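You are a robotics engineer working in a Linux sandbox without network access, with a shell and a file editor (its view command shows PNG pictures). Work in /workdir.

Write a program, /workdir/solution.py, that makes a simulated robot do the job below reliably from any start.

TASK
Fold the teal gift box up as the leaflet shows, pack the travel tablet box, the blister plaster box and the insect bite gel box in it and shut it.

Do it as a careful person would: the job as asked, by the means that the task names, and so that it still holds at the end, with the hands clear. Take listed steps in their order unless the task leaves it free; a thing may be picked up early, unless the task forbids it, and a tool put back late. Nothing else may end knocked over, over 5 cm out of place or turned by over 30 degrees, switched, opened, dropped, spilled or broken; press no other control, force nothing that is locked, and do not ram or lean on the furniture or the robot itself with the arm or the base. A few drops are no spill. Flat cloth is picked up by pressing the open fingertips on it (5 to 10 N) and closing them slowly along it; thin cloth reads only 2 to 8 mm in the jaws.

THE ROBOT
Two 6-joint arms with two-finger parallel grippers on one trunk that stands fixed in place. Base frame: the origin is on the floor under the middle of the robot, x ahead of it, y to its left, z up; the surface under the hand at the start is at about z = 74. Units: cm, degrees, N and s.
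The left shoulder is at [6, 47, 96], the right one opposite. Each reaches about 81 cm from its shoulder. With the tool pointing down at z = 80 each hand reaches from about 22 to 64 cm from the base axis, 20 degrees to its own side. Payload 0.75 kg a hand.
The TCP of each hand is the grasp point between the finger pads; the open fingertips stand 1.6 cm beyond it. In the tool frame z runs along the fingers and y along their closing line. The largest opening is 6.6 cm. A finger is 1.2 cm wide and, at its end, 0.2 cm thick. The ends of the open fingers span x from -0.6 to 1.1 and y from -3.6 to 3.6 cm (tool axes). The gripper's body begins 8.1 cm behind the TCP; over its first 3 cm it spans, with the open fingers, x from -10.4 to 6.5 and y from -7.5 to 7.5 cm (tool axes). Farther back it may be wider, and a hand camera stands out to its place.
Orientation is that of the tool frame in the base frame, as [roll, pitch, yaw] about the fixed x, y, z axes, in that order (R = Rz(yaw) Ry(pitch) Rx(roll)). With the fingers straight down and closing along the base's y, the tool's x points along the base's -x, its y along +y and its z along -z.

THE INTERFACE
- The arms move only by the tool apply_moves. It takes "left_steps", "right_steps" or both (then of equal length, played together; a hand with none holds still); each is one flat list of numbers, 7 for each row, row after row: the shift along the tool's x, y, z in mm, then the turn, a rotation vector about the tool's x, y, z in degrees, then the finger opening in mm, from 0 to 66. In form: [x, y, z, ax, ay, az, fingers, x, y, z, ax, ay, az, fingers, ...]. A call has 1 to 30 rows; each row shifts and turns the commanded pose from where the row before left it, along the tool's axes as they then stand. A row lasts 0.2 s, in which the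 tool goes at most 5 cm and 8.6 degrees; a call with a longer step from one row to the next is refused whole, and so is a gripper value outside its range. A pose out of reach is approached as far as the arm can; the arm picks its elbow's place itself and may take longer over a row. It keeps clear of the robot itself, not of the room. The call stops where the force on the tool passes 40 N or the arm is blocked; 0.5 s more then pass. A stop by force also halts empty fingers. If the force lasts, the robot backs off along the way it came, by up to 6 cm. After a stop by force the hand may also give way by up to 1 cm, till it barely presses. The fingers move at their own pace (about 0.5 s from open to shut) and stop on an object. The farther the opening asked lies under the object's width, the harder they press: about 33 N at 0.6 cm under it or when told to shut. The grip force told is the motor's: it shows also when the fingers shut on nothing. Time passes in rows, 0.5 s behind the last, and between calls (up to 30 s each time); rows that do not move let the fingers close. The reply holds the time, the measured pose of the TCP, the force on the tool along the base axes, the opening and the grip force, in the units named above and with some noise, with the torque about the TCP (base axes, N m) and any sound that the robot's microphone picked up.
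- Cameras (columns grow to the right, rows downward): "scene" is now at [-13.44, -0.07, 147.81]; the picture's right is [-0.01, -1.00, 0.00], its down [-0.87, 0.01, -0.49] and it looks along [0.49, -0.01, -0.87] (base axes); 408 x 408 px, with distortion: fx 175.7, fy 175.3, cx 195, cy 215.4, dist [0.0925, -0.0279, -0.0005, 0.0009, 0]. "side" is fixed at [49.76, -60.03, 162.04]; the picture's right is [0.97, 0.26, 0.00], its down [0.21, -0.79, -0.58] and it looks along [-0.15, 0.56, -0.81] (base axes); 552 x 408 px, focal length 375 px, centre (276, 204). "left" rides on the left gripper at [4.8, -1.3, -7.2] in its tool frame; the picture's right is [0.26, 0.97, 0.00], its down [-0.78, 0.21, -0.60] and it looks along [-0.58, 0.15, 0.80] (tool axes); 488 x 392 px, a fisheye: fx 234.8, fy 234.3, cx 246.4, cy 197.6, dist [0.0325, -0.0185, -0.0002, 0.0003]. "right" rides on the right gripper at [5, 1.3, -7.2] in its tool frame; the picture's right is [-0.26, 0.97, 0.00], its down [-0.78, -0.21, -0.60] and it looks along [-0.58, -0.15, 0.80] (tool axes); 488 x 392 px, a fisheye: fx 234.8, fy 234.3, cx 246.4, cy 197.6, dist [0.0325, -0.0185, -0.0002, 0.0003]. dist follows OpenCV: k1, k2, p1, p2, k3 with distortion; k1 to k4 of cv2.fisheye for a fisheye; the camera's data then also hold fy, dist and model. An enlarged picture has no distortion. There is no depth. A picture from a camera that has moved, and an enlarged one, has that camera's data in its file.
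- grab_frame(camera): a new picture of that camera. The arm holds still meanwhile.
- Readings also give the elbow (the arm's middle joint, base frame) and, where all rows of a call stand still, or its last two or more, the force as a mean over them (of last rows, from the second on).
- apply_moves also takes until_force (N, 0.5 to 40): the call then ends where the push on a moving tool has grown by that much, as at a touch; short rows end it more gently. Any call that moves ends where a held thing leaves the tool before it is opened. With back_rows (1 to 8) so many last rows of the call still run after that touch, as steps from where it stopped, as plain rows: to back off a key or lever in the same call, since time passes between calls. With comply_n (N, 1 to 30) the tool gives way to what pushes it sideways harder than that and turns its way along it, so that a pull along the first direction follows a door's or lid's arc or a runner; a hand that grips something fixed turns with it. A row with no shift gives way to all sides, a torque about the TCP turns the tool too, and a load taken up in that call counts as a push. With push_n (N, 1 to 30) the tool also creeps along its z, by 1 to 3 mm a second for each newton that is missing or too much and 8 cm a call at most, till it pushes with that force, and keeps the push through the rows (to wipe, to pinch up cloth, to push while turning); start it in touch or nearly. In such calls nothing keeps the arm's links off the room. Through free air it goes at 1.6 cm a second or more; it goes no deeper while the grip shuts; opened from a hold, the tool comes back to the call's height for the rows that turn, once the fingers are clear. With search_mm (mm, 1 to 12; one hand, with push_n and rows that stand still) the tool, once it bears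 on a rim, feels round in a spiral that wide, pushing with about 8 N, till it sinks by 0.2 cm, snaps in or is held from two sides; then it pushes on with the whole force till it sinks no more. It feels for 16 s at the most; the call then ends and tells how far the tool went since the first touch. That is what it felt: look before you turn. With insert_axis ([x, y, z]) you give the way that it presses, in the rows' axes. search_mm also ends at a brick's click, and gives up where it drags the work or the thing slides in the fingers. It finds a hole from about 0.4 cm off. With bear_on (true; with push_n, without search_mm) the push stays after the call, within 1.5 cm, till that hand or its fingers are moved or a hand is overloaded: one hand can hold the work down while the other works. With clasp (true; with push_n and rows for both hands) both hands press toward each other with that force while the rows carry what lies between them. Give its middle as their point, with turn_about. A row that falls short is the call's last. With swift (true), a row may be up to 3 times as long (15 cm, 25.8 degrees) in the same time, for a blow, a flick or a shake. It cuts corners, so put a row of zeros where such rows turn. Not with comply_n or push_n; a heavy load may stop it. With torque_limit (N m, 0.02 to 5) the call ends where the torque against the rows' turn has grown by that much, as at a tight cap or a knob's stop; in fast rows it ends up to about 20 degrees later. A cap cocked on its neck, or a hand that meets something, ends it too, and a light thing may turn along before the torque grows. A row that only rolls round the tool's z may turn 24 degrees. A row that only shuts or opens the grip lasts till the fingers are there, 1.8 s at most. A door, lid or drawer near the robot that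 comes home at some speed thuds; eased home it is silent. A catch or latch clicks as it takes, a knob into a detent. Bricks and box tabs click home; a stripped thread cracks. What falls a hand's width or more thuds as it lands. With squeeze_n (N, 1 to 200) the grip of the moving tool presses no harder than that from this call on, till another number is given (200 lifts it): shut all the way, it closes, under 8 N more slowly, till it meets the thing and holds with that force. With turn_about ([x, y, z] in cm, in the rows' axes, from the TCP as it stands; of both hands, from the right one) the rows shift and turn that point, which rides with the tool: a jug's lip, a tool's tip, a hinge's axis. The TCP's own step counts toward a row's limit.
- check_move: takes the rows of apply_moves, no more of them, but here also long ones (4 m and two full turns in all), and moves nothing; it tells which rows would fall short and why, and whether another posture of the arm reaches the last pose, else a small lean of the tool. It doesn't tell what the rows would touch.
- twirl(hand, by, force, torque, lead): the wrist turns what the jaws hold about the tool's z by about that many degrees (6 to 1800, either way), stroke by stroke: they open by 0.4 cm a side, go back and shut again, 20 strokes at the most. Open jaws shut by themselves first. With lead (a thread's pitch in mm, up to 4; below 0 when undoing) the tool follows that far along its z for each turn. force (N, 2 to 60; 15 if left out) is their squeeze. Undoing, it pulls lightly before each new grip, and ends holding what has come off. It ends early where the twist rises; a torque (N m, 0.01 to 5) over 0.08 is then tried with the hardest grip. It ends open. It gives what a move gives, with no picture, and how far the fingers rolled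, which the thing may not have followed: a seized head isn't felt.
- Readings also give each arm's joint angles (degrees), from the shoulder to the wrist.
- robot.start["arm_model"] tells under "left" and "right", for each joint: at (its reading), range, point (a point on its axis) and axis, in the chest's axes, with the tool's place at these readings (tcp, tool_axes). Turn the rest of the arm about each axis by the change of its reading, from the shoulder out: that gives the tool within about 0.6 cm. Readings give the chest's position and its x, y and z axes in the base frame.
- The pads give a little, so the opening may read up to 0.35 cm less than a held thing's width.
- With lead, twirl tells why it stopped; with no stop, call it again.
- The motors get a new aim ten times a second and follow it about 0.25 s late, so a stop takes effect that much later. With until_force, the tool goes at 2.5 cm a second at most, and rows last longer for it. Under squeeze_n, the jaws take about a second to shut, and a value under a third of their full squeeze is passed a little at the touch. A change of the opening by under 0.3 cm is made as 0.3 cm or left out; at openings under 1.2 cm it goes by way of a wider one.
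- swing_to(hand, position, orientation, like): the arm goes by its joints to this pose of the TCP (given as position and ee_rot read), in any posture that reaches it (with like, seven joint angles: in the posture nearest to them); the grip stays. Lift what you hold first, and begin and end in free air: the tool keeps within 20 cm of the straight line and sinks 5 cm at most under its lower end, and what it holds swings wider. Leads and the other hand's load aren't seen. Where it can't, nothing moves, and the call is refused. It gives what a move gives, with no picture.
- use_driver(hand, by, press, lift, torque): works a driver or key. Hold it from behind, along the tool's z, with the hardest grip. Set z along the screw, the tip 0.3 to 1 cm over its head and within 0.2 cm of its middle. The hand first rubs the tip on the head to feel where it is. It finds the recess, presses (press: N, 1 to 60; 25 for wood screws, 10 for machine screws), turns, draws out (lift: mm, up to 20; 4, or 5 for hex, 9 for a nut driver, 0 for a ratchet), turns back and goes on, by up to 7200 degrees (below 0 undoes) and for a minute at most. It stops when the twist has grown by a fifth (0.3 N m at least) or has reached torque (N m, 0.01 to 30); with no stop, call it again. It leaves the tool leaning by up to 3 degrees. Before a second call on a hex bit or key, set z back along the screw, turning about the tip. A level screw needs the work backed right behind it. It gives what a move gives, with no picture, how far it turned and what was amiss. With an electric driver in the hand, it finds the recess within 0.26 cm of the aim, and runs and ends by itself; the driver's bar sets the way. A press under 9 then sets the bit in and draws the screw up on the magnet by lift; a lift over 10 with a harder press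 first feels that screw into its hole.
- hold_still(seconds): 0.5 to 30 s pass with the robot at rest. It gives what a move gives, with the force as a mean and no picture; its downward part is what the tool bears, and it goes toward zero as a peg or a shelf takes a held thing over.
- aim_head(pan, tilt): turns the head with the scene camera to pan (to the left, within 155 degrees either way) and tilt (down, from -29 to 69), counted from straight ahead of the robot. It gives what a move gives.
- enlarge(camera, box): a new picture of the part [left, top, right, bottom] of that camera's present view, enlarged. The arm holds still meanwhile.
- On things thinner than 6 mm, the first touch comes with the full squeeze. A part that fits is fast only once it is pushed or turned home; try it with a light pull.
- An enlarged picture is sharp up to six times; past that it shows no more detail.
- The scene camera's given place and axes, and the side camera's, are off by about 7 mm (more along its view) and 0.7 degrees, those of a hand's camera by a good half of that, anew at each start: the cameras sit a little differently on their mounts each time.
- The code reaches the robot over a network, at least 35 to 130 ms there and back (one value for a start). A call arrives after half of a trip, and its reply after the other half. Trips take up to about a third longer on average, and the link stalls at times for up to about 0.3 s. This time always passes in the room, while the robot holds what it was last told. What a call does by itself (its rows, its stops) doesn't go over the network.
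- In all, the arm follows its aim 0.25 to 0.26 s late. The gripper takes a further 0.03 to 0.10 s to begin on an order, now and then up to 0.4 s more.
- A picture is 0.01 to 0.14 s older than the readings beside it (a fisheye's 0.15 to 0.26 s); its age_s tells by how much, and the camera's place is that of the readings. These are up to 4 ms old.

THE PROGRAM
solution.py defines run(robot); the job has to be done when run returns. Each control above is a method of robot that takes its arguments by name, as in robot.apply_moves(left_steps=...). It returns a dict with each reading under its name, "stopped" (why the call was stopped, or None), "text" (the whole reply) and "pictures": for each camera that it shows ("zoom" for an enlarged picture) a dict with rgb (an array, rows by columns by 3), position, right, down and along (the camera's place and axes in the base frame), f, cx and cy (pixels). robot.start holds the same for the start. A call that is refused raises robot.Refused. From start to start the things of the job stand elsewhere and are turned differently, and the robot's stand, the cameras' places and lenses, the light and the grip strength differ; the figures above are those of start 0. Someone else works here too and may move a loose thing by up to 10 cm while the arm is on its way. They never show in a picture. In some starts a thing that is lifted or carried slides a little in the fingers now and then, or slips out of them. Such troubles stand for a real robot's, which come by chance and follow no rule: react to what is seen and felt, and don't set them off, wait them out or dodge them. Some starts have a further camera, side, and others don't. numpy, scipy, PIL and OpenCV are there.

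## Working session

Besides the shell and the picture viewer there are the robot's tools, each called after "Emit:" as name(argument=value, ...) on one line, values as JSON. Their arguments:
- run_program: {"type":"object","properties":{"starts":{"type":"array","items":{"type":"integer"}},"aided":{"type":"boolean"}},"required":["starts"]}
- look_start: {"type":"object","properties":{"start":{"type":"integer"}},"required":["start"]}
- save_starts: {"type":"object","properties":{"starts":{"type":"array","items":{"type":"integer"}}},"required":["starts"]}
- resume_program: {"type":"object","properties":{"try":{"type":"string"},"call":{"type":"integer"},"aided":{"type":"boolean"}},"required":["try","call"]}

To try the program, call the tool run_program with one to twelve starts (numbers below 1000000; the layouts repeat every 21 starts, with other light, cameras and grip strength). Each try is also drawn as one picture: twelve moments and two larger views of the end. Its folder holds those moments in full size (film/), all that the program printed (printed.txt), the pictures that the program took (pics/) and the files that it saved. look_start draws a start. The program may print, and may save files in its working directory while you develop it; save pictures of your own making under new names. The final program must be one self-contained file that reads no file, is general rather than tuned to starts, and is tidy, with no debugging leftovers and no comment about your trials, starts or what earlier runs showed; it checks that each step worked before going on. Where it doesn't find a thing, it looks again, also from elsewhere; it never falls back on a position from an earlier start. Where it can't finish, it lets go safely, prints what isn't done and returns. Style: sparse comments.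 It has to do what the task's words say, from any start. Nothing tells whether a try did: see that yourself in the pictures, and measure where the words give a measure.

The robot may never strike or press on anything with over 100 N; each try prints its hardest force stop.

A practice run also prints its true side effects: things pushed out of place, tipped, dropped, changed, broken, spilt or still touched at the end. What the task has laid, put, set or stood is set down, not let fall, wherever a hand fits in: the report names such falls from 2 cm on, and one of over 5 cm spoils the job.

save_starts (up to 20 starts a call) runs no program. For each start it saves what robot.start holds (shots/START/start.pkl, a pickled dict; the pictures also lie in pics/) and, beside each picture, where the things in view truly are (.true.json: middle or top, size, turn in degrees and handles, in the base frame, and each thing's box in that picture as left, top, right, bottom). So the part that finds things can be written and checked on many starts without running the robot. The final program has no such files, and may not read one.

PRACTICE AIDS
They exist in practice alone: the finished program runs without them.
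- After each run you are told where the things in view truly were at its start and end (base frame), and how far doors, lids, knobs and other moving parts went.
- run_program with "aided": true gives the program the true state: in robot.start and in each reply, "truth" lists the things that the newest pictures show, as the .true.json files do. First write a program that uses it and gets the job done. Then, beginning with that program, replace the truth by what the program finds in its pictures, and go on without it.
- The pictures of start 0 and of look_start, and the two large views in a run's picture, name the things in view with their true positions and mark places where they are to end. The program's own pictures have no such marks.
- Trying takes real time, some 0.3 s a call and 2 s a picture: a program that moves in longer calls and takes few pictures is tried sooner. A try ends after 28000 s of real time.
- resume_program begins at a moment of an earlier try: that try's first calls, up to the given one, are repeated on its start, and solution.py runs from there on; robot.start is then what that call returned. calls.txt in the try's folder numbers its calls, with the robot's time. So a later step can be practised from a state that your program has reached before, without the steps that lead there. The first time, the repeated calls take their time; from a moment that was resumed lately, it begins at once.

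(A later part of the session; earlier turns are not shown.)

```bash
cd /workdir; cat dev/d_fold.py
```

```text
# ---------------------------------------------------------------- moves on the card

class Crease:
    """Tool poses in the plane across a crease: points are (outward, up), a positive tilt leans over the box."""

    def __init__(self, box, origin, out, along, lean, camera):
        self.origin, self.out, self.along = box.at(*origin, 0), box.dir(*out, 0), box.dir(*along, 0)
        self.lean, self.camera = lean, camera

    def pose(self, point, tilt, width, finger, force=(0, 0)):
        """Puts the outer fingertip (1), the inner one (-1) or their middle (0) at that point."""
        across = self.out * cos(tilt) + Z * sin(tilt)
        down = self.out * sin(tilt) - Z * cos(tilt)
        R = tool_frame(down * cos(self.lean) - self.along * sin(self.lean), self.along * self.camera)
        tip = (self.origin + self.out * point[0] + Z * point[1] - finger * across * (width / 2 + 0.07)
               - down * 0.49 * abs(sin(self.lean)))
        return Pose(tip, R, width, self.out * force[0] + Z * force[1])

    def tip(self, pose, finger):
        """Where a fingertip is in that pose."""
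        across = pose.R[:, 1] * np.sign(pose.R[:, 1] @ self.out)
        point = pose.tip + finger * across * (pose.width / 2 + 0.07) - self.origin
        return vec(point @ self.out, point[2] - 0.49 * abs(sin(self.lean)))

    def span(self, inner, outer, force):
        """Puts both fingertips at given points."""
        gap = np.asarray(outer) - inner
        return self.pose(inner, atan2(gap[1], gap[0]), np.linalg.norm(gap) - 0.14, -1, force)


def on_wall(wall, roll, radius):
    """A point on the inner wall's back, seen from the front crease."""
    return (polar(4.8, wall) + polar(0.7, wall + np.clip(roll - 22, 0, 90)) + polar(radius, wall + roll)
            + polar(0.2, wall + roll - 90) + [0, 0.15])


def leaning(arm, tip, tilt, width=0.0):
    radial = unit((tip - arm.shoulder) * [1, 1, 0])
    return Pose(tip + Z * 0.49 * sin(tilt), tool_frame(radial * sin(tilt) - Z * cos(tilt), -radial), width)


def track(arm, points):
    """The most upright poses in which the arm reaches all those points with ease, or None."""
    for tilt in range(5, 46, 5):
        poses = [leaning(arm, point, tilt) for point in points]
        if all(arm.reaches(pose, 6) for pose in poses):
            return poses


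class Folder:
    """The moves that work the card."""

    def clear(self, *arms, height=11):
        self.rig.move({a: [a.aim.moved(force=0 * Z),
                           a.aim.moved(Z * max(0, TABLE + height - a.aim.tip[2]), force=0 * Z)] for a in arms})

    def park(self, *arms, shift=0):
        arms = [a for a in arms if a.aim is not a.park or np.any(shift)]
        if arms:
            self.clear(*arms)
            self.rig.travel(*[(a, a.park.moved(shift) if np.any(shift) else a.park) for a in arms])

    def hover(self, arm, pose, height):
        self.clear(arm, height=height)
        self.rig.travel((arm, within_reach(arm, pose.moved(Z * max(0, TABLE + height - pose.tip[2]), force=0 * Z), 2)))

    def approach(self, arm, pose, height=11, above=1.2):
        self.hover(arm, pose, height)
        if not self.held():
            self.confirm()
        self.rig.go(arm, pose.moved(Z * above, force=0 * Z), learn=True)
        self.rig.settle(arm)

    def held(self):
        return any(a.aim.force.any() for a in self.rig.arms.values())

    def rub(self, tracks, press):
        """Presses shut fingertips on something and slides it along."""
        rig = self.rig
        rig.move({a: [t[0].moved(Z)] for a, t in tracks.items()}, learn=True)
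        rig.move({a: [t[0], t[0].moved(force=-press * Z)] for a, t in tracks.items()}, 0.4)
        rig.move({a: [p.moved(force=press * (0.36 * unit(p.tip - q.tip + 1e-6) - Z)) for q, p in zip(t, t[1:])]
                  for a, t in tracks.items()}, 0.8)
        rig.move({a: [a.pose().moved(force=-4 * Z), a.pose().moved(Z)] for a in tracks}, 0.5)

    def drag(self, goal):
        """Slides the flat blank, with both hands where it has to turn."""
        start = self.box
        stages = [start.placed(start.c + t * (goal.c - start.c), start.yaw + t * wrap(goal.yaw - start.yaw))
                  for t in np.linspace(0, 1, 6)]

        def first(arm, spots):
            ways = ([box.at(u, v, CARD) for box in stages] for u, v in spots)
            return next(filter(None, (track(arm, w) for w in ways if min(p[0] for p in w) > self.table.edge + 2.5)), None)

        tracks = {self.front: first(self.front, [(u, v) for v in (-10, -5) for u in (0, 5, -5)]),
                  self.back: first(self.back, [(u, v) for v in (19, 23, 15) for u in (0, 5, -5)])}
        if not all(tracks.values()):
            stages = [start.placed(box.c + t * X * 2, start.yaw) for t, box in zip(np.linspace(0, 1, 6), stages)]
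            arm = min(tracks, key=lambda a: np.linalg.norm(a.shoulder - start.c))
            tracks = {arm: first(arm, [(u, v) for v in (3, -3) for u in (0, -5)])}
            if not tracks[arm]:
                raise Failed('the blank is out of reach')
        self.rig.travel(*[(a, t[0].moved(5 * Z)) for a, t in tracks.items()])
        self.confirm(1.0)
        self.rub(tracks, 11)
        self.box = stages[-1]

    def holding(self, arm, v, lean):
        side = 1 if arm is self.back else -1
        R = tool_frame(self.box.dir(0, -side * sin(lean), -cos(lean)), self.box.dir(1, 0, 0))
        return Pose(self.box.at(0, v, CARD + 0.1), R, 0)

    def hold(self, arm, v, lean):
        pose = self.holding(arm, v, lean)
        self.approach(arm, pose)
        self.rig.go(arm, pose, pose.moved(force=-27 * Z), step=0.6)

    def hold_lid(self, arm):
        """Walks the holding hand from the base over to the lid."""
        pose = self.holding(arm, 13.5, 44)
        self.rig.go(arm, arm.aim.moved(force=0 * Z), self.holding(arm, 5, 28).moved(1.5 * Z), pose.moved(2 * Z), step=1.0)
        self.note('over', arm)
        self.rig.go(arm, pose, pose.moved(force=-27 * Z), step=0.6)

    def slide(self, arm, centre):
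        """Moves the box along with the hand that holds it."""
        shift = centre - self.box.c
        force = -12 * Z + 4 * unit(shift)
        self.rig.go(arm, arm.aim.moved(force=force), arm.aim.moved(shift, force=force),
                    arm.aim.moved(shift, force=-25 * Z), step=0.8)
        self.box = self.box.placed(centre, self.box.yaw)

    def swivel(self, arm, v, turn):
        """Turns the box about the hand that holds it."""
        pivot, spot = self.holder.pose().tip * [1, 1, 0], self.box.at(0, v, CARD)
        poses = track(arm, [pivot + rot(Z * turn * t) @ (spot - pivot) for t in np.linspace(0, 1, 4)])
        if poses:
            self.hover(arm, poses[0], 9)
            self.rub({arm: poses}, 11)
            self.park(arm)

    def side_crease(self, side, u, v, lean):
        return Crease(self.box, (u * side, v), (side, 0), (0, 1), lean, -1)

    def front_crease(self, v=-7.65, lean=4):
        return Crease(self.box, (0, v), (0, -1), (1, 0), lean, 1)

    def back_crease(self, v=7.65, lean=0):
        return Crease(self.box, (0, v), (0, 1), (1, 0), lean, 1)

    def prise(self, arm, crease, length, top=42):
        """Bends a flat panel up a little: one tip presses inside the crease, the other squeezes the edge and lifts it."""
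        rig = self.rig
        down = crease.pose((length + 0.5, 0), -3, min(6.55, length + 2.4), 1)
        self.approach(arm, down)
        rig.go(arm, down, down.moved(force=-6 * Z), step=0.4)
        level = crease.tip(arm.pose(), -1)[1] - 0.1

        def spanning(inner, outer, pinch):
            pose = crease.span((inner, level), outer + vec(0, level - 0.2), (-4, -25))
            return pose.moved(width=pose.width - pinch)

        for gap in (0, 0.4, 0.4, 0.4, 0.4):
            inner, outer = (crease.tip(arm.pose(), finger)[0] for finger in (-1, 1))
            rig.go(arm, *[spanning(inner, (outer - gap, 0), 0)] * 2, step=0.6, squeeze_n=18)
            self.note('close', arm, crease)
            if gap and arm.grip > 5:
                break
        inner, outer = (crease.tip(arm.pose(), finger)[0] for finger in (-1, 1))
        for angles in ((2, 4, 8, 16), (top / 2 + 8, top)):
            rig.go(arm, *[spanning(inner + (outer - length - 0.25 - inner) * a / top,
                                   polar(length, a) + [outer - length, 0], 0.3) for a in angles], step=0.8, squeeze_n=18)
            self.note('prised', arm, crease)
        loose = arm.aim = arm.pose().moved(width=arm.width + 0.4, force=-20 * Z)
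        rig.go(arm, loose, loose.moved(0.3 * Z, force=0 * Z), loose.moved(Z + 0.5 * crease.out, force=0 * Z),
               step=0.9, squeeze_n=200)

    def feel(self, arm, way, force, reach):
        """Creeps that way until the hand bears on something; returns how far it went."""
        start, gone = arm.aim, 0
        for _ in range(6):
            self.rig.go(arm, *[start.moved(way * (gone + 0.12), force=way * force)] * 2, step=0.5)
            before, gone = gone, (arm.pose().tip - start.tip) @ way
            self.note('feel %.2f' % gone)
            if gone - before < 0.12 or gone > reach:
                break
        return gone

    def push(self, arm, crease, length, rest, top, width):
        """Swings a panel that stands a little up over to that angle with the outer finger."""
        rig, grip, rest = self.rig, length * 0.76, min(rest, 100)
        under = np.clip(length * sin(rest) - 0.2, 0.3, 1.1)

        def arc(angle, force, off=0.0):
            if angle < 75:
                point = polar(length, angle) - polar(np.interp(angle, [rest, 75], [under, length - grip]), 75)
            else:
                point = polar(grip, angle) + polar(0.15, angle - 90)
            return crease.pose(point + [off + 0.07, 0.05], np.interp(angle, [90, 150], [-8, -3]), width, 1,
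                               polar(force, max(angle, 50) + 90))

        self.approach(arm, arc(rest, 0, 1.3), above=1.5)
        rig.go(arm, arc(rest, 0, 1.3), arc(rest, 0, 0.3), step=0.5, learn=True)
        off = np.clip(0.3 - self.feel(arm, -crease.out, 6, 0.8), -0.5, 0.4)
        angles = np.linspace(rest, min(top, 135), 19)[1:]
        rig.go(arm, *[arc(a, np.interp(a, [30, 60, 135], [7, 6, 9]), off * min(1, 2 - a / 75)) for a in angles], step=0.6)
        self.note('pushed', arm, crease)
        for force in (11, 15, 19, 23, 25, 25, 25):
            tip = crease.tip(arm.pose(), 1)
            angle = atan2(tip[1] - 0.35, tip[0]) % 360
            if top <= 135 or angle > top:
                break
            aim = crease.pose(tip + polar(0.25, angle + 100), -3, width, 1, polar(force, max(angle + 105, 255)))
            rig.go(arm, aim, aim, step=0.5)
            self.note('bear %.0f' % angle, arm, crease)
        rig.go(arm, *[arc(a, 0).moved(Z * (top - a) / 30) for a in np.linspace(min(top, 160) - 5, 65, 5)], step=1.2)

    def sweep_ear(self, arm, side, end, top=182):
        """Sweeps an ear round with one fingertip, low down so as not to tip the side over."""
        box = self.box
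        wall, start = min(box.angles['side', side], 90), min(box.angles['ear', side, end], 60) - 22
        R = tool_frame(box.dir(0, -end * sin(22), -cos(22)), box.dir(0, -end, 0))

        def arc(angle, lift=0.0):
            height = np.interp(angle, [60, 135], [1.5, 3.3])
            gap = np.interp(angle, [-40, 0, 45, 90, 135, 170], [0.5, 0.15, 0.45, 0.6, 0.85, 0.85])
            width = np.interp(angle, [-50, 0], [5.2, 3.0])
            along, inward = polar(4.0, angle) + polar(gap, angle - 90)
            u = 8.65 + (height + (angle > 100)) * cos(wall) - inward - width / 2 - 0.07
            return Pose(box.at(side * u, end * (7.3 + along), height + 0.2 + lift), R, width)

        self.approach(arm, arc(start), above=0.3)
        self.rig.go(arm, *[arc(a) for a in np.linspace(start, top, 15)], step=0.8)
        self.note('ear', arm)
        self.rig.go(arm, *[arc(a, (top - a) / 40) for a in np.linspace(top, 95, 4)], step=1.2)

    def nudge(self, arm, side):
        """Sets a side upright again."""
        crease = Crease(self.box, (8.65 * side, -3), (side, 0), (0, 1), -25, 1)
        beside = crease.pose((2.4, 3.6), 8, 4.5, 1)
        self.approach(arm, beside, above=0.3)
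        self.rig.go(arm, beside, crease.pose((-0.1, 3.6), 8, 4.5, 1, (-3, 0)), step=0.5)
        self.note('nudge', arm, crease)
        self.rig.go(arm, crease.pose((1.0, 3.6), 8, 4.5, 1), step=0.3)

    def roll_front(self, arm):
        """Raises the front wall, curls the inner wall over and squeezes it home; tells whether the tabs clicked."""
        rig, crease, angles = self.rig, self.front_crease(), self.box.angles
        wall, roll = max(angles['front'], 0), angles['top'] + angles['inner']

        def under(wall, roll, depth, force):
            point = on_wall(wall, roll, 4.5) - polar(depth, 78) - [0.15, 0]
            return crease.pose(np.maximum(point, [-9, 0.1]), -38, 0, -1, polar(force, 150))

        def behind(wall, roll, radius, width, force):
            return crease.pose(on_wall(wall, roll, radius), -38, width, -1, polar(force, wall + roll + 65))

        def astride(roll, lift=0.0):
            return crease.span(on_wall(91, roll, np.interp(roll, [100, 150], [2.4, 3.8])) + [0, lift],
                               (0.15, np.interp(roll, [100, 120, 150], [3.4, 2.7, 1.85])), (-3, -7))

        def outside(wall, off, tilt):
            return crease.pose(polar(4.8, wall) - polar(1.3, max(wall, 75)) + [0.2 + off, 0], tilt, 6.6, 1, (-4, 0))

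        def pinch(tilt, force):
            return crease.pose((0.15, 1.75), tilt, np.interp(tilt, [-8, 2], [1, 2]) if force < 5 else 1, 1, (0, -force))

        if roll > 70:
            self.approach(arm, outside(wall, 1, -8))
            rig.go(arm, outside(wall, 1, -8), *[outside(a, 0, -8) for a in np.linspace(wall, 91, 5)],
                   outside(91, 0, -25), astride(min(roll, 120), 0.8), step=0.6)
        else:
            start = under(wall, roll, 0.9, 0)
            self.approach(arm, start.moved(1.2 * crease.out), above=0.6)
            rig.go(arm, start.moved(1.2 * crease.out), start.moved(0.3 * crease.out), step=0.5, learn=True)
            self.feel(arm, -crease.out, 5, 0.6)
            rig.go(arm, *[under(max(a, wall), b, depth, 3) for a, b, depth in ((5, 22, 0.8), (15, 33, 1.0), (28, 45, 1.4))
                          if a + b > wall + roll], behind(max(50, wall), 38, 2.8, 3, 3), step=0.6)
            self.note('edge', arm)
            rig.go(arm, behind(70, 32, 2.0, 6.2, 3), behind(90, 28, 1.6, 6.2, 5), step=0.7)
            self.note('up', arm)
            rig.go(arm, behind(92, 50, 1.8, 6.2, 10), behind(92, 70, 2.05, 6.2, 12), behind(92, 90, 2.3, 5.6, 12), step=0.6)
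        self.note('raised', arm)
        rig.go(arm, *[astride(a) for a in np.linspace(np.clip(roll, 105, 120), 150, 4)], step=0.4)
        self.note('tuck', arm, crease)
        rig.heard = ''
        for tilt, force in ((2, 2), (-3, 2), (-8, 2), (0, 10), (7, 20), (13, 22)):
            rig.go(arm, pinch(tilt, force).moved(width=0), step=0.4)
            self.note('seat', arm, crease)
            if tilt > 2 and 'click' in rig.heard:
                break
        rig.go(arm, arm.pose().moved(width=3.5), arm.pose().moved(width=3.5))
        return 'click' in rig.heard

    def swing_back(self, arm, top, end):
        """Takes the flap, draws the back wall up by it and lowers it again to where it will rest."""
        rig = self.rig
        start = self.box.angles['back'] + 0.75 * self.box.angles['lid']
        flap = np.clip(self.box.angles['flap'], 20, 70)

        def pinch(slope, width, pull=0):
            tilt = min(max(flap, 42) - 90 + slope, 18)
            point = polar(19.12, slope) + polar(2.2, tilt + 90 if slope > start else slope + flap) + [0, 0.15]
            crease = self.back_crease(lean=np.interp(slope, [35, 88], [0, 30]))
            return crease.pose(point, tilt, width, 0, polar(pull, slope + 20))

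        ready = pinch(start, 2.2 if flap < 35 else 4)
        self.approach(arm, ready.moved(-3 * ready.R[:, 2]), above=0.3)
        rig.go(arm, ready, *[pinch(start, 0)] * 3, step=0.5)
        self.note('pinched', arm)
        rig.go(arm, *[pinch(a, 0, 9) for a in np.linspace(start + 4, top, 10)], step=1.2)
        self.note('lifted', arm)
        rig.go(arm, *[pinch(a, 0, 3) for a in np.linspace(top, end, 7)], step=1.5)
        self.note('lowered', arm)

    def let_go(self, arm):
        loose = arm.aim.moved(width=2.2, force=0 * Z)
        self.rig.go(arm, loose, loose, loose.moved(-4 * loose.R[:, 2]))

    def lay_back(self, arm):
        """Presses the open lid down on the table."""
        crease = self.back_crease()

        def on(wall, force):
            return crease.pose(polar(16, wall) + [0, CARD], -4, 0, 0, (0, -force))

        self.hover(arm, on(55, 0), 21)
        self.rig.go(arm, on(55, 0), *[on(a, 3) for a in (40, 28, 16, 6)], on(0, 16), step=1.0)

    def anchor(self, arm):
        pose = self.front_crease().pose((-0.35, 5.1), -44, 0, 1)
        self.approach(arm, pose)
        self.rig.go(arm, pose, pose.moved(force=-22 * Z), step=0.6)

    def on_lid(self, wall, force=0, off=0.0):
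        """The pose of a shut hand against the lid's end."""
        point = polar(19.12, wall) + [off, 0.15] + polar(0.15, wall - 45) - polar(1.8, np.clip(wall, 78, 90))
        return self.back_crease().pose(np.maximum(point, [-99, 0.3]), -38, 0, -1, polar(force, 168))

    def over_back(self, lid, force=0, backing=0):
        """One fingertip on the lid, the other behind the back wall."""
        inner = vec(0, 4.95) + polar(4.6, 90 + lid) + polar(0.15, lid)
        outer = vec(np.interp(lid, [45, 58], [1.1, 0.15]), np.interp(lid, [45, 58], [4.8, 4.1]))
        if lid < 45:
            outer = inner + polar(np.interp(lid, [0, 45], [3, 5.6]), -38)
        return self.back_crease().span(inner, outer, polar(force, 180 + min(lid + 15, 90)) - [backing, 0])

    def lower_lid(self):
        """Raises the back wall and brings the lid over until its wings are inside."""
        rig, arm = self.rig, self.back
        wall, lid = self.box.angles['back'], self.box.angles['lid']

        def behind(angle, off, force):
            return self.back_crease().pose(polar(4.2, angle) + polar(0.2, angle - 90) + [off, 0],
                                           max(angle - 134, -66), 5, 1, polar(force, angle + 90))

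        if wall + lid < 86:
            self.hover(arm, self.on_lid(wall + lid - 4, 0, 4.5), 16)
            rig.go(arm, self.on_lid(wall + lid - 4, 0, 4.5), self.on_lid(wall + lid - 4, 0, 1.5))
            rig.go(arm, *[self.on_lid(a, 3) for a in np.linspace(wall + lid, 90, 7)], step=1.2)
            self.note('up', arm)
            rig.go(arm, self.over_back(0, 5), step=1.2)
            rig.go(arm, *[self.over_back(a, 5) for a in (20, 40, 50)], step=0.7)
        else:
            self.hover(arm, behind(wall, 5, 0), 11)
            rig.go(arm, behind(wall, 5, 0), behind(wall, 2, 0))
            rig.go(arm, *[behind(a, 0, 5) for a in np.linspace(wall, 90, 5)], step=0.6)
            self.note('behind', arm)
        rig.go(arm, self.over_back(58, 3, 2), step=0.7)
        self.note('lowered', arm, self.back_crease())

    def tuck_flap(self):
        """Straddles the lid's end, bends the flap in and takes the lid down, while the other hand backs the box up."""
        rig, front, back = self.rig, self.front, self.back
        crease = self.front_crease(lean=15)

        def astride(slope, flap, force):
            corner = vec(-15.3 - miss, 4.95) + polar(14.32, slope)
            inner = corner - polar(2.5, slope) + polar(0.15, slope + 90)
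            outer = corner + polar(2.9, slope - flap) + polar(0.2, slope - flap + 90)
            return crease.span(inner, outer, polar(force, slope - flap - 90) + polar(2, slope - 90))

        miss = 0
        first = astride(27, 36, 0)
        rig.go(front, front.aim.moved(force=0 * Z), front.aim.moved(4 * crease.out + Z, force=0 * Z),
               first.moved(7 * crease.out + 4 * Z), first.moved(-crease.out + 4 * Z))
        rig.go(front, first, step=0.6)
        self.note('first', front, crease)
        for slope, flap, force in ((26, 60, 2), (24, 80, 5), (22, 95, 7), (20, 103, 8), (18, 103, 8), (13.5, 103, 8)):
            rig.move({front: [astride(slope, flap, force)], back: [self.over_back(58, 0, 1 + 0.8 * force)]}, 0.4)
            lag = (crease.tip(front.pose(), 1) - crease.tip(front.aim, 1))[0]
            lag += (self.back_crease().tip(back.pose(), 1) - self.back_crease().tip(back.aim, 1))[0]
            self.note(f'f{slope} {flap} {lag - miss:.2f}', front, crease)
            miss = np.clip(0.3 * miss + 0.7 * lag, -0.8, 0.8)

        def flat(height, force):
            return crease.pose((-3.4, height), -14, 5, -1, (0, -force))

        rig.move({front: [flat(7.7, 3)], back: [self.over_back(58, 0, 3)]}, 0.6)
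        self.note('open', front, crease)
        rig.go(front, flat(5.1, 7), flat(5.1, 12), step=0.4)
        self.note('down', front, crease)
        rig.go(back, back.aim.moved(force=0 * Z), back.aim.moved(Z - crease.out, force=0 * Z), step=0.4)

    def press_rim(self):
        """Presses the lid's edge down flush with the front wall."""
        pose = self.front_crease().pose((-0.6, 5.05), 0, 1.8, 1)
        self.approach(self.front, pose, above=2.5)
        self.rig.go(self.front, pose, pose.moved(force=-26 * Z), step=0.4)
        self.note('rim', self.front, self.front_crease())
```

```bash
cd /workdir; cat dev/d_pack.py dev/e_job.py
```

```text
# ---------------------------------------------------------------- moves on the cartons

LEAN = 22


def gripping(point, axis, lean, width):
    """Jaws across a carton that lies along that axis, the hand leaning back toward the axis."""
    return Pose(point + Z * (0.55 + 0.49 * abs(sin(lean))), tool_frame(-Z * cos(lean) - axis * sin(lean), axis), width)


def graspable(arm, point, axis, lean):
    pose = gripping(point, axis, lean, 6.6)
    return arm.reaches(pose, 3) and arm.reaches(pose.moved(7 * Z), 3)


class Packer:
    """The moves that shift the cartons."""

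    def nearer_arm(self, carton):
        return min(self.rig.arms.values(), key=lambda a: np.linalg.norm(a.shoulder - carton.c))

    def grasp(self, arm, carton, leans):
        axes = sorted((carton.axis, -carton.axis), key=lambda a: a @ (carton.c - arm.shoulder))
        return next(((a, lean) for lean in leans for a in axes if graspable(arm, carton.c, a, lean)), None)

    def draw_in(self, arm, carton):
        """Slides a carton to an easier reach with a fingertip on its top."""
        top = carton.c + Z * carton.size[2]
        way = (arm.shoulder - top) * [1, 1, 0]
        way *= np.clip(np.linalg.norm(way) - 52, -8, 12) / np.linalg.norm(way)
        poses = track(arm, [top + t * way for t in np.linspace(0, 1, 4)])
        if not poses:
            raise Failed('the %s is out of reach' % carton.name)
        self.hover(arm, poses[0].moved(width=6.6), 8)
        self.confirm_carton(arm, carton)
        self.rub({arm: poses}, 7)

    def pick(self, arm, carton, axis, lean):
        rig = self.rig
        self.hover(arm, gripping(carton.c, axis, lean, 6.6), 8)
        self.confirm_carton(arm, carton)
        pose = gripping(carton.c, carton.axis * np.sign(carton.axis @ axis), lean, 6.6)
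        rig.go(arm, pose.moved(2.5 * Z), learn=True)
        rig.settle(arm)
        rig.go(arm, pose, step=0.6, learn=True)
        for _ in range(5):
            before = arm.width
            rig.go(arm, *[pose.moved(width=0)] * 3, step=0.5, squeeze_n=10)
            if before - arm.width < 0.1:
                break
        self.note('picked w=%s g=%s' % (arm.width, arm.grip), arm)
        self.check_grip(arm, carton)
        self.carrying = arm, pose

    def check_grip(self, arm, carton):
        if not 1.2 < arm.width < carton.size[1] + 0.4:
            self.carrying = None
            raise Stopped('the %s is not in the jaws' % carton.name)

    def set_down(self, arm, pose):
        rig, pose = self.rig, pose.moved(width=0)
        rig.go(arm, pose, pose.moved(force=-2 * Z), step=0.6)
        self.note('put', arm)
        self.carrying = None
        loose = pose.moved(width=arm.width + 0.7)
        rig.go(arm, loose, loose, loose, loose.moved(2.5 * Z), step=0.6, squeeze_n=200)

    def put(self, arm, carton, point, axis, lean, height):
        rig, pose = self.rig, gripping(point, axis, lean, 0)
        self.hover(arm, pose, height)
        self.check_grip(arm, carton)
        rig.go(arm, pose.moved(2.5 * Z), learn=True)
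        rig.settle(arm)
        self.check_grip(arm, carton)
        carton.c, carton.axis = point, axis
        self.set_down(arm, pose)

    def spread(self, arm, axis):
        """Opens the jaws between two cartons to make room for the third."""
        pose = gripping(self.box.at(0, 0.3, CARD), axis, LEAN, 0)
        wide = pose.moved(width=4.5)
        self.rig.go(arm, arm.aim.moved(width=0), pose.moved(2.5 * Z), learn=True)
        self.rig.go(arm, pose, wide, wide, wide, wide.moved(width=3.5), wide.moved(2.5 * Z, width=3.5), step=0.5)
# ---------------------------------------------------------------- the job

SIDES = [('side', s) for s in (-1, 1)] + [('ear', s, e) for s in (-1, 1) for e in (-1, 1)]
FRONT = ['front', 'top', 'inner']
LID = ['back', 'lid', 'flap', ('wing', -1), ('wing', 1), 'tilt']


class Job(Folder, Packer, Eyes, Debug):
    def __init__(self, robot):
        self.rig = Rig(robot)
        self.cartons = [Carton('travel tablet box', (8.5, 4.0, 1.8), -93),
                        Carton('blister plaster box', (9.0, 4.2, 1.7), -46),
                        Carton('insect bite gel box', (10.0, 3.0, 2.0), 131)]
        self.head_shift, self.head_turn = np.zeros(3), np.eye(3)
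        self.holder = self.carrying = None
        self.free = []

    def until(self, done, step, what, tries=5, look=None):
        """Repeats a step until a fresh look shows that it has worked."""
        for _ in range(tries):
            if done():
                return
            try:
                step()
                self.park(*self.idle())
            except Failed as trouble:
                self.note('STOP %s' % trouble)
                self.back_off()
            (look or self.look)()
        if not done():
            raise Failed(what)

    def idle(self):
        return [a for a in self.rig.arms.values() if a is not self.holder]

    def back_off(self):
        """After a broken-off move: sets down what is carried, lets go and takes the free hands away."""
        if self.holder and not self.holder.aim.force.any():
            self.holder = None
        for attempt in range(4):
            try:
                if self.carrying and not attempt:
                    self.hover(*self.carrying, 8)
                    self.set_down(*self.carrying)
                self.carrying = None
                for arm in self.idle():
                    if arm.aim is not arm.park:
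                        arm.aim = arm.pose().moved(width=min(arm.width + 1.2, 6.6))
                        self.rig.go(arm, arm.aim, arm.aim, arm.aim.moved(-1.5 * attempt * arm.aim.R[:, 2]), squeeze_n=200)
                return self.park(*self.idle())
            except Failed as trouble:
                self.note('STOP again %s' % trouble)
        raise Failed('getting the hands clear')

    def station(self, y):
        x = np.clip(self.table.edge + 8.9, 42, 44.5)
        return vec(x, self.box.flip * (y + np.sign(y) * 0.45 * (x - 42)), TABLE)

    def askew(self):
        return wrap(90 + 90 * self.box.flip - self.box.yaw)

    def secure(self, arm, v, lean, y):
        """Has that hand hold the base down, at the place on the table where the next folds are made."""
        if self.holder is not arm:
            self.release()
            self.hold(arm, v, lean)
            self.holder = arm
        if np.linalg.norm(self.box.c - self.station(y)) > 2:
            self.slide(arm, self.station(y))
            self.look()
        if arm is self.back:
            self.square(self.front, -11, self.angle('front'))
        else:
            self.square(self.back, 19, self.angle('back'))

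    def square(self, arm, v, raised=0):
        if abs(self.askew()) > 5 and raised < 12:
            self.swivel(arm, v, self.askew())
            self.look()

    def release(self):
        if self.holder:
            self.holder = None
            self.park(*self.idle())
            self.look()

    def zone(self):
        """The part of the table that the blank and the hands sweep."""
        box = self.box
        goals = [box.placed(self.station(y), 90 + 90 * box.flip) for y in (-7, 3)]
        points = [b.at(u, v, 0) for b, m in zip([box] + goals, (0, 0.5, 4.5))
                  for u in (-13.5 - m / 2, 13.5 + m / 2) for v in (-18 - m, 31 + m)]
        return cv2.convexHull(np.float32(points)[:, :2].copy())

    def free_spot(self, arm, carton, lean):
        others, zone = [c.c for c in self.cartons if c is not carton], self.zone()
        spots = sorted((vec(x, y, TABLE) for x in range(30, 66, 2) for y in range(-60, 61, 2)),
                       key=lambda p: np.linalg.norm(p - carton.c))
        for spot in spots:
            if (self.table.bears(spot, 7) and cv2.pointPolygonTest(zone, spot[:2].tolist(), True) < -4.5
                    and all(np.linalg.norm(spot - p) > 11.5 for p in others) and graspable(arm, spot, -X, lean)
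                    and all(graspable(arm, spot + d, -X, LEAN) for d in (2 * X, -3 * X))):
                return spot
        raise Failed('there is no free place for the %s' % carton.name)

    def set_aside(self, carton):
        arm = self.nearer_arm(carton)
        grasp = self.grasp(arm, carton, (LEAN, 12, 2, 32))
        if not grasp:
            return self.draw_in(arm, carton)
        spot = self.free_spot(arm, carton, grasp[1])
        self.pick(arm, carton, *grasp)
        self.put(arm, carton, spot, -X, grasp[1], 4.5)

    def make_room(self):
        def out_of_way(carton):
            return (all(cv2.pointPolygonTest(self.zone(), p[:2].tolist(), True) < -0.5 for p in carton.corners())
                    and self.grasp(self.nearer_arm(carton), carton, [LEAN]))

        for carton in self.cartons:
            self.find(carton)
        for carton in self.cartons:
            self.until(lambda: out_of_way(carton), lambda: self.set_aside(carton), 'moving the %s aside' % carton.name,
                       look=lambda: self.find(carton))

    def centre_blank(self):
        goal = self.box.placed(self.station(-7), 90 + 90 * self.box.flip)
        self.until(lambda: np.linalg.norm(self.box.c - goal.c) < 1.5 and abs(self.askew()) < 4,
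                   lambda: self.drag(goal), 'centring the blank', 8)

    def angle(self, *hinge):
        return self.box.angles[hinge if len(hinge) > 1 else hinge[0]]

    def bend(self, hinge, crease, length, top, width):
        """One step of bending a panel: a flat one is prised up, one that stands up is pushed over."""
        if self.angle(hinge) < 8:
            self.prise(self.back, crease, length)
        else:
            self.push(self.back, crease, length, self.angle(hinge), top, width)

    def fold_sides(self):
        def fold(side):
            self.secure(self.front, -1.8, 42, -7)
            self.bend(('side', side), self.side_crease(side, 8.65, 3.6, 27 if side < 0 else 16), 4.8, 151, 6)

        self.free = SIDES
        for side in (-1, 1):
            self.until(lambda: self.angle('side', side) > 82, lambda: fold(side), 'folding a side up', 8)

    def fold_ears(self):
        def fold(side, end):
            if end > 0:
                self.secure(self.front, -1.8, 42, -7)
            else:
                self.secure(self.back, 4, 42, 3)
            self.sweep_ear(self.back if end > 0 else self.front, side, end)

        for end in (1, -1):
            for side in (-1, 1):
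                self.until(lambda: self.angle('ear', side, end) > 82, lambda: fold(side, end), 'folding an ear in')

    def fold_front(self):
        def fold():
            self.secure(self.back, 4, 42, 3)
            if self.angle('front') + self.angle('top') + self.angle('inner') < 8:
                return self.prise(self.front, self.front_crease(-13.15), 4.5)
            for side in (-1, 1):
                if self.angle('side', side) < 80:
                    self.nudge(self.front, side)
            if self.roll_front(self.front):
                self.box = self.box.bent({'front': 90, 'top': 82, 'inner': 98})

        def rolled():
            return self.angle('front') > 82 and self.angle('top') + self.angle('inner') > 160

        self.free = SIDES + FRONT
        self.until(rolled, fold, 'rolling the front wall into its slots', 8)
        self.box = self.box.bent({'front': 90, 'top': 82, 'inner': 98, ('side', -1): 89.5, ('side', 1): 89.5})

    def lid_raised(self):
        return self.angle('back') + self.angle('lid') > 19

    def fold_back(self):
        def fold():
            self.secure(self.front, 1, 28, 3)
            if self.angle('flap') < 11:
                return self.prise(self.back, self.back_crease(26.77), 3.9, 52)
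            self.swing_back(self.back, 87, 36)
            self.let_go(self.back)

        self.free = LID
        self.until(self.lid_raised, fold, 'folding the back wall up', 7)

    def fold_lid(self):
        def pin():
            if not self.pinned or self.holder is None:
                self.pinned = False
                self.secure(self.front, 1, 28, 3)
                self.lay_back(self.back)
                self.hold_lid(self.front)
                self.pinned = True
                self.park(self.back)
                self.look()
            self.square(self.back, 24.5)

        def wing(side):
            pin()
            self.bend(('wing', side), self.side_crease(side, 8.2, 21.5, 24 if side < 0 else 12), 4.1, 170, 4)

        def flap():
            pin()
            self.bend('flap', self.back_crease(26.77), 3.9, 100, 3)

        self.pinned = False
        for side in (-1, 1):
            self.until(lambda: self.angle('wing', side) > 86, lambda: wing(side), 'bending a wing', 8)
        self.until(lambda: self.angle('flap') > 38, flap, 'bending the flap')
        if self.holder:
            self.rig.go(self.front, self.front.aim.moved(force=0 * Z),
                        self.front.aim.moved(self.box.dir(0, -2, 6), force=0 * Z), step=0.6)
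        self.release()
        self.mark('bent')
        self.until(self.lid_raised, self.raise_lid, 'raising the lid again')

    def raise_lid(self):
        self.anchor(self.front)
        self.swing_back(self.back, 80, 33)
        self.let_go(self.back)

    def inside(self, carton):
        return np.all(np.abs((carton.corners() - self.box.at(0, 0.3, 0)) @ self.box.A)[:, :2] < (8, 7))

    def pack(self):
        def pack(carton, u):
            arm = self.nearer_arm(carton)
            grasp = self.grasp(arm, carton, [LEAN])
            if not grasp:
                return self.set_aside(carton)
            axis = self.box.dir(0, 1 if arm is self.back else -1, 0)
            self.pick(arm, carton, *grasp)
            self.put(arm, carton, self.box.at(u, 0.3, CARD), axis, LEAN, 19 if arm is self.back else 8)
            if u < 0:
                self.spread(arm, axis)
            self.clear(arm, height=19)

        def look(carton):
            self.look()
            self.find(carton)

        for carton, u in zip(self.cartons, (3.3, -3.3, 0)):
            self.find(carton)
            self.until(lambda: self.inside(carton), lambda: pack(carton, u), 'packing the ' + carton.name,
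                       look=lambda: look(carton))

    def shut(self):
        def lower():
            self.anchor(self.front)
            self.lower_lid()
            self.tuck_flap()

        self.until(lambda: self.angle('back') + self.angle('lid') > 168, lower, 'tucking the lid in', 1)
        self.press_rim()
        self.park(self.front)
        self.look()
```

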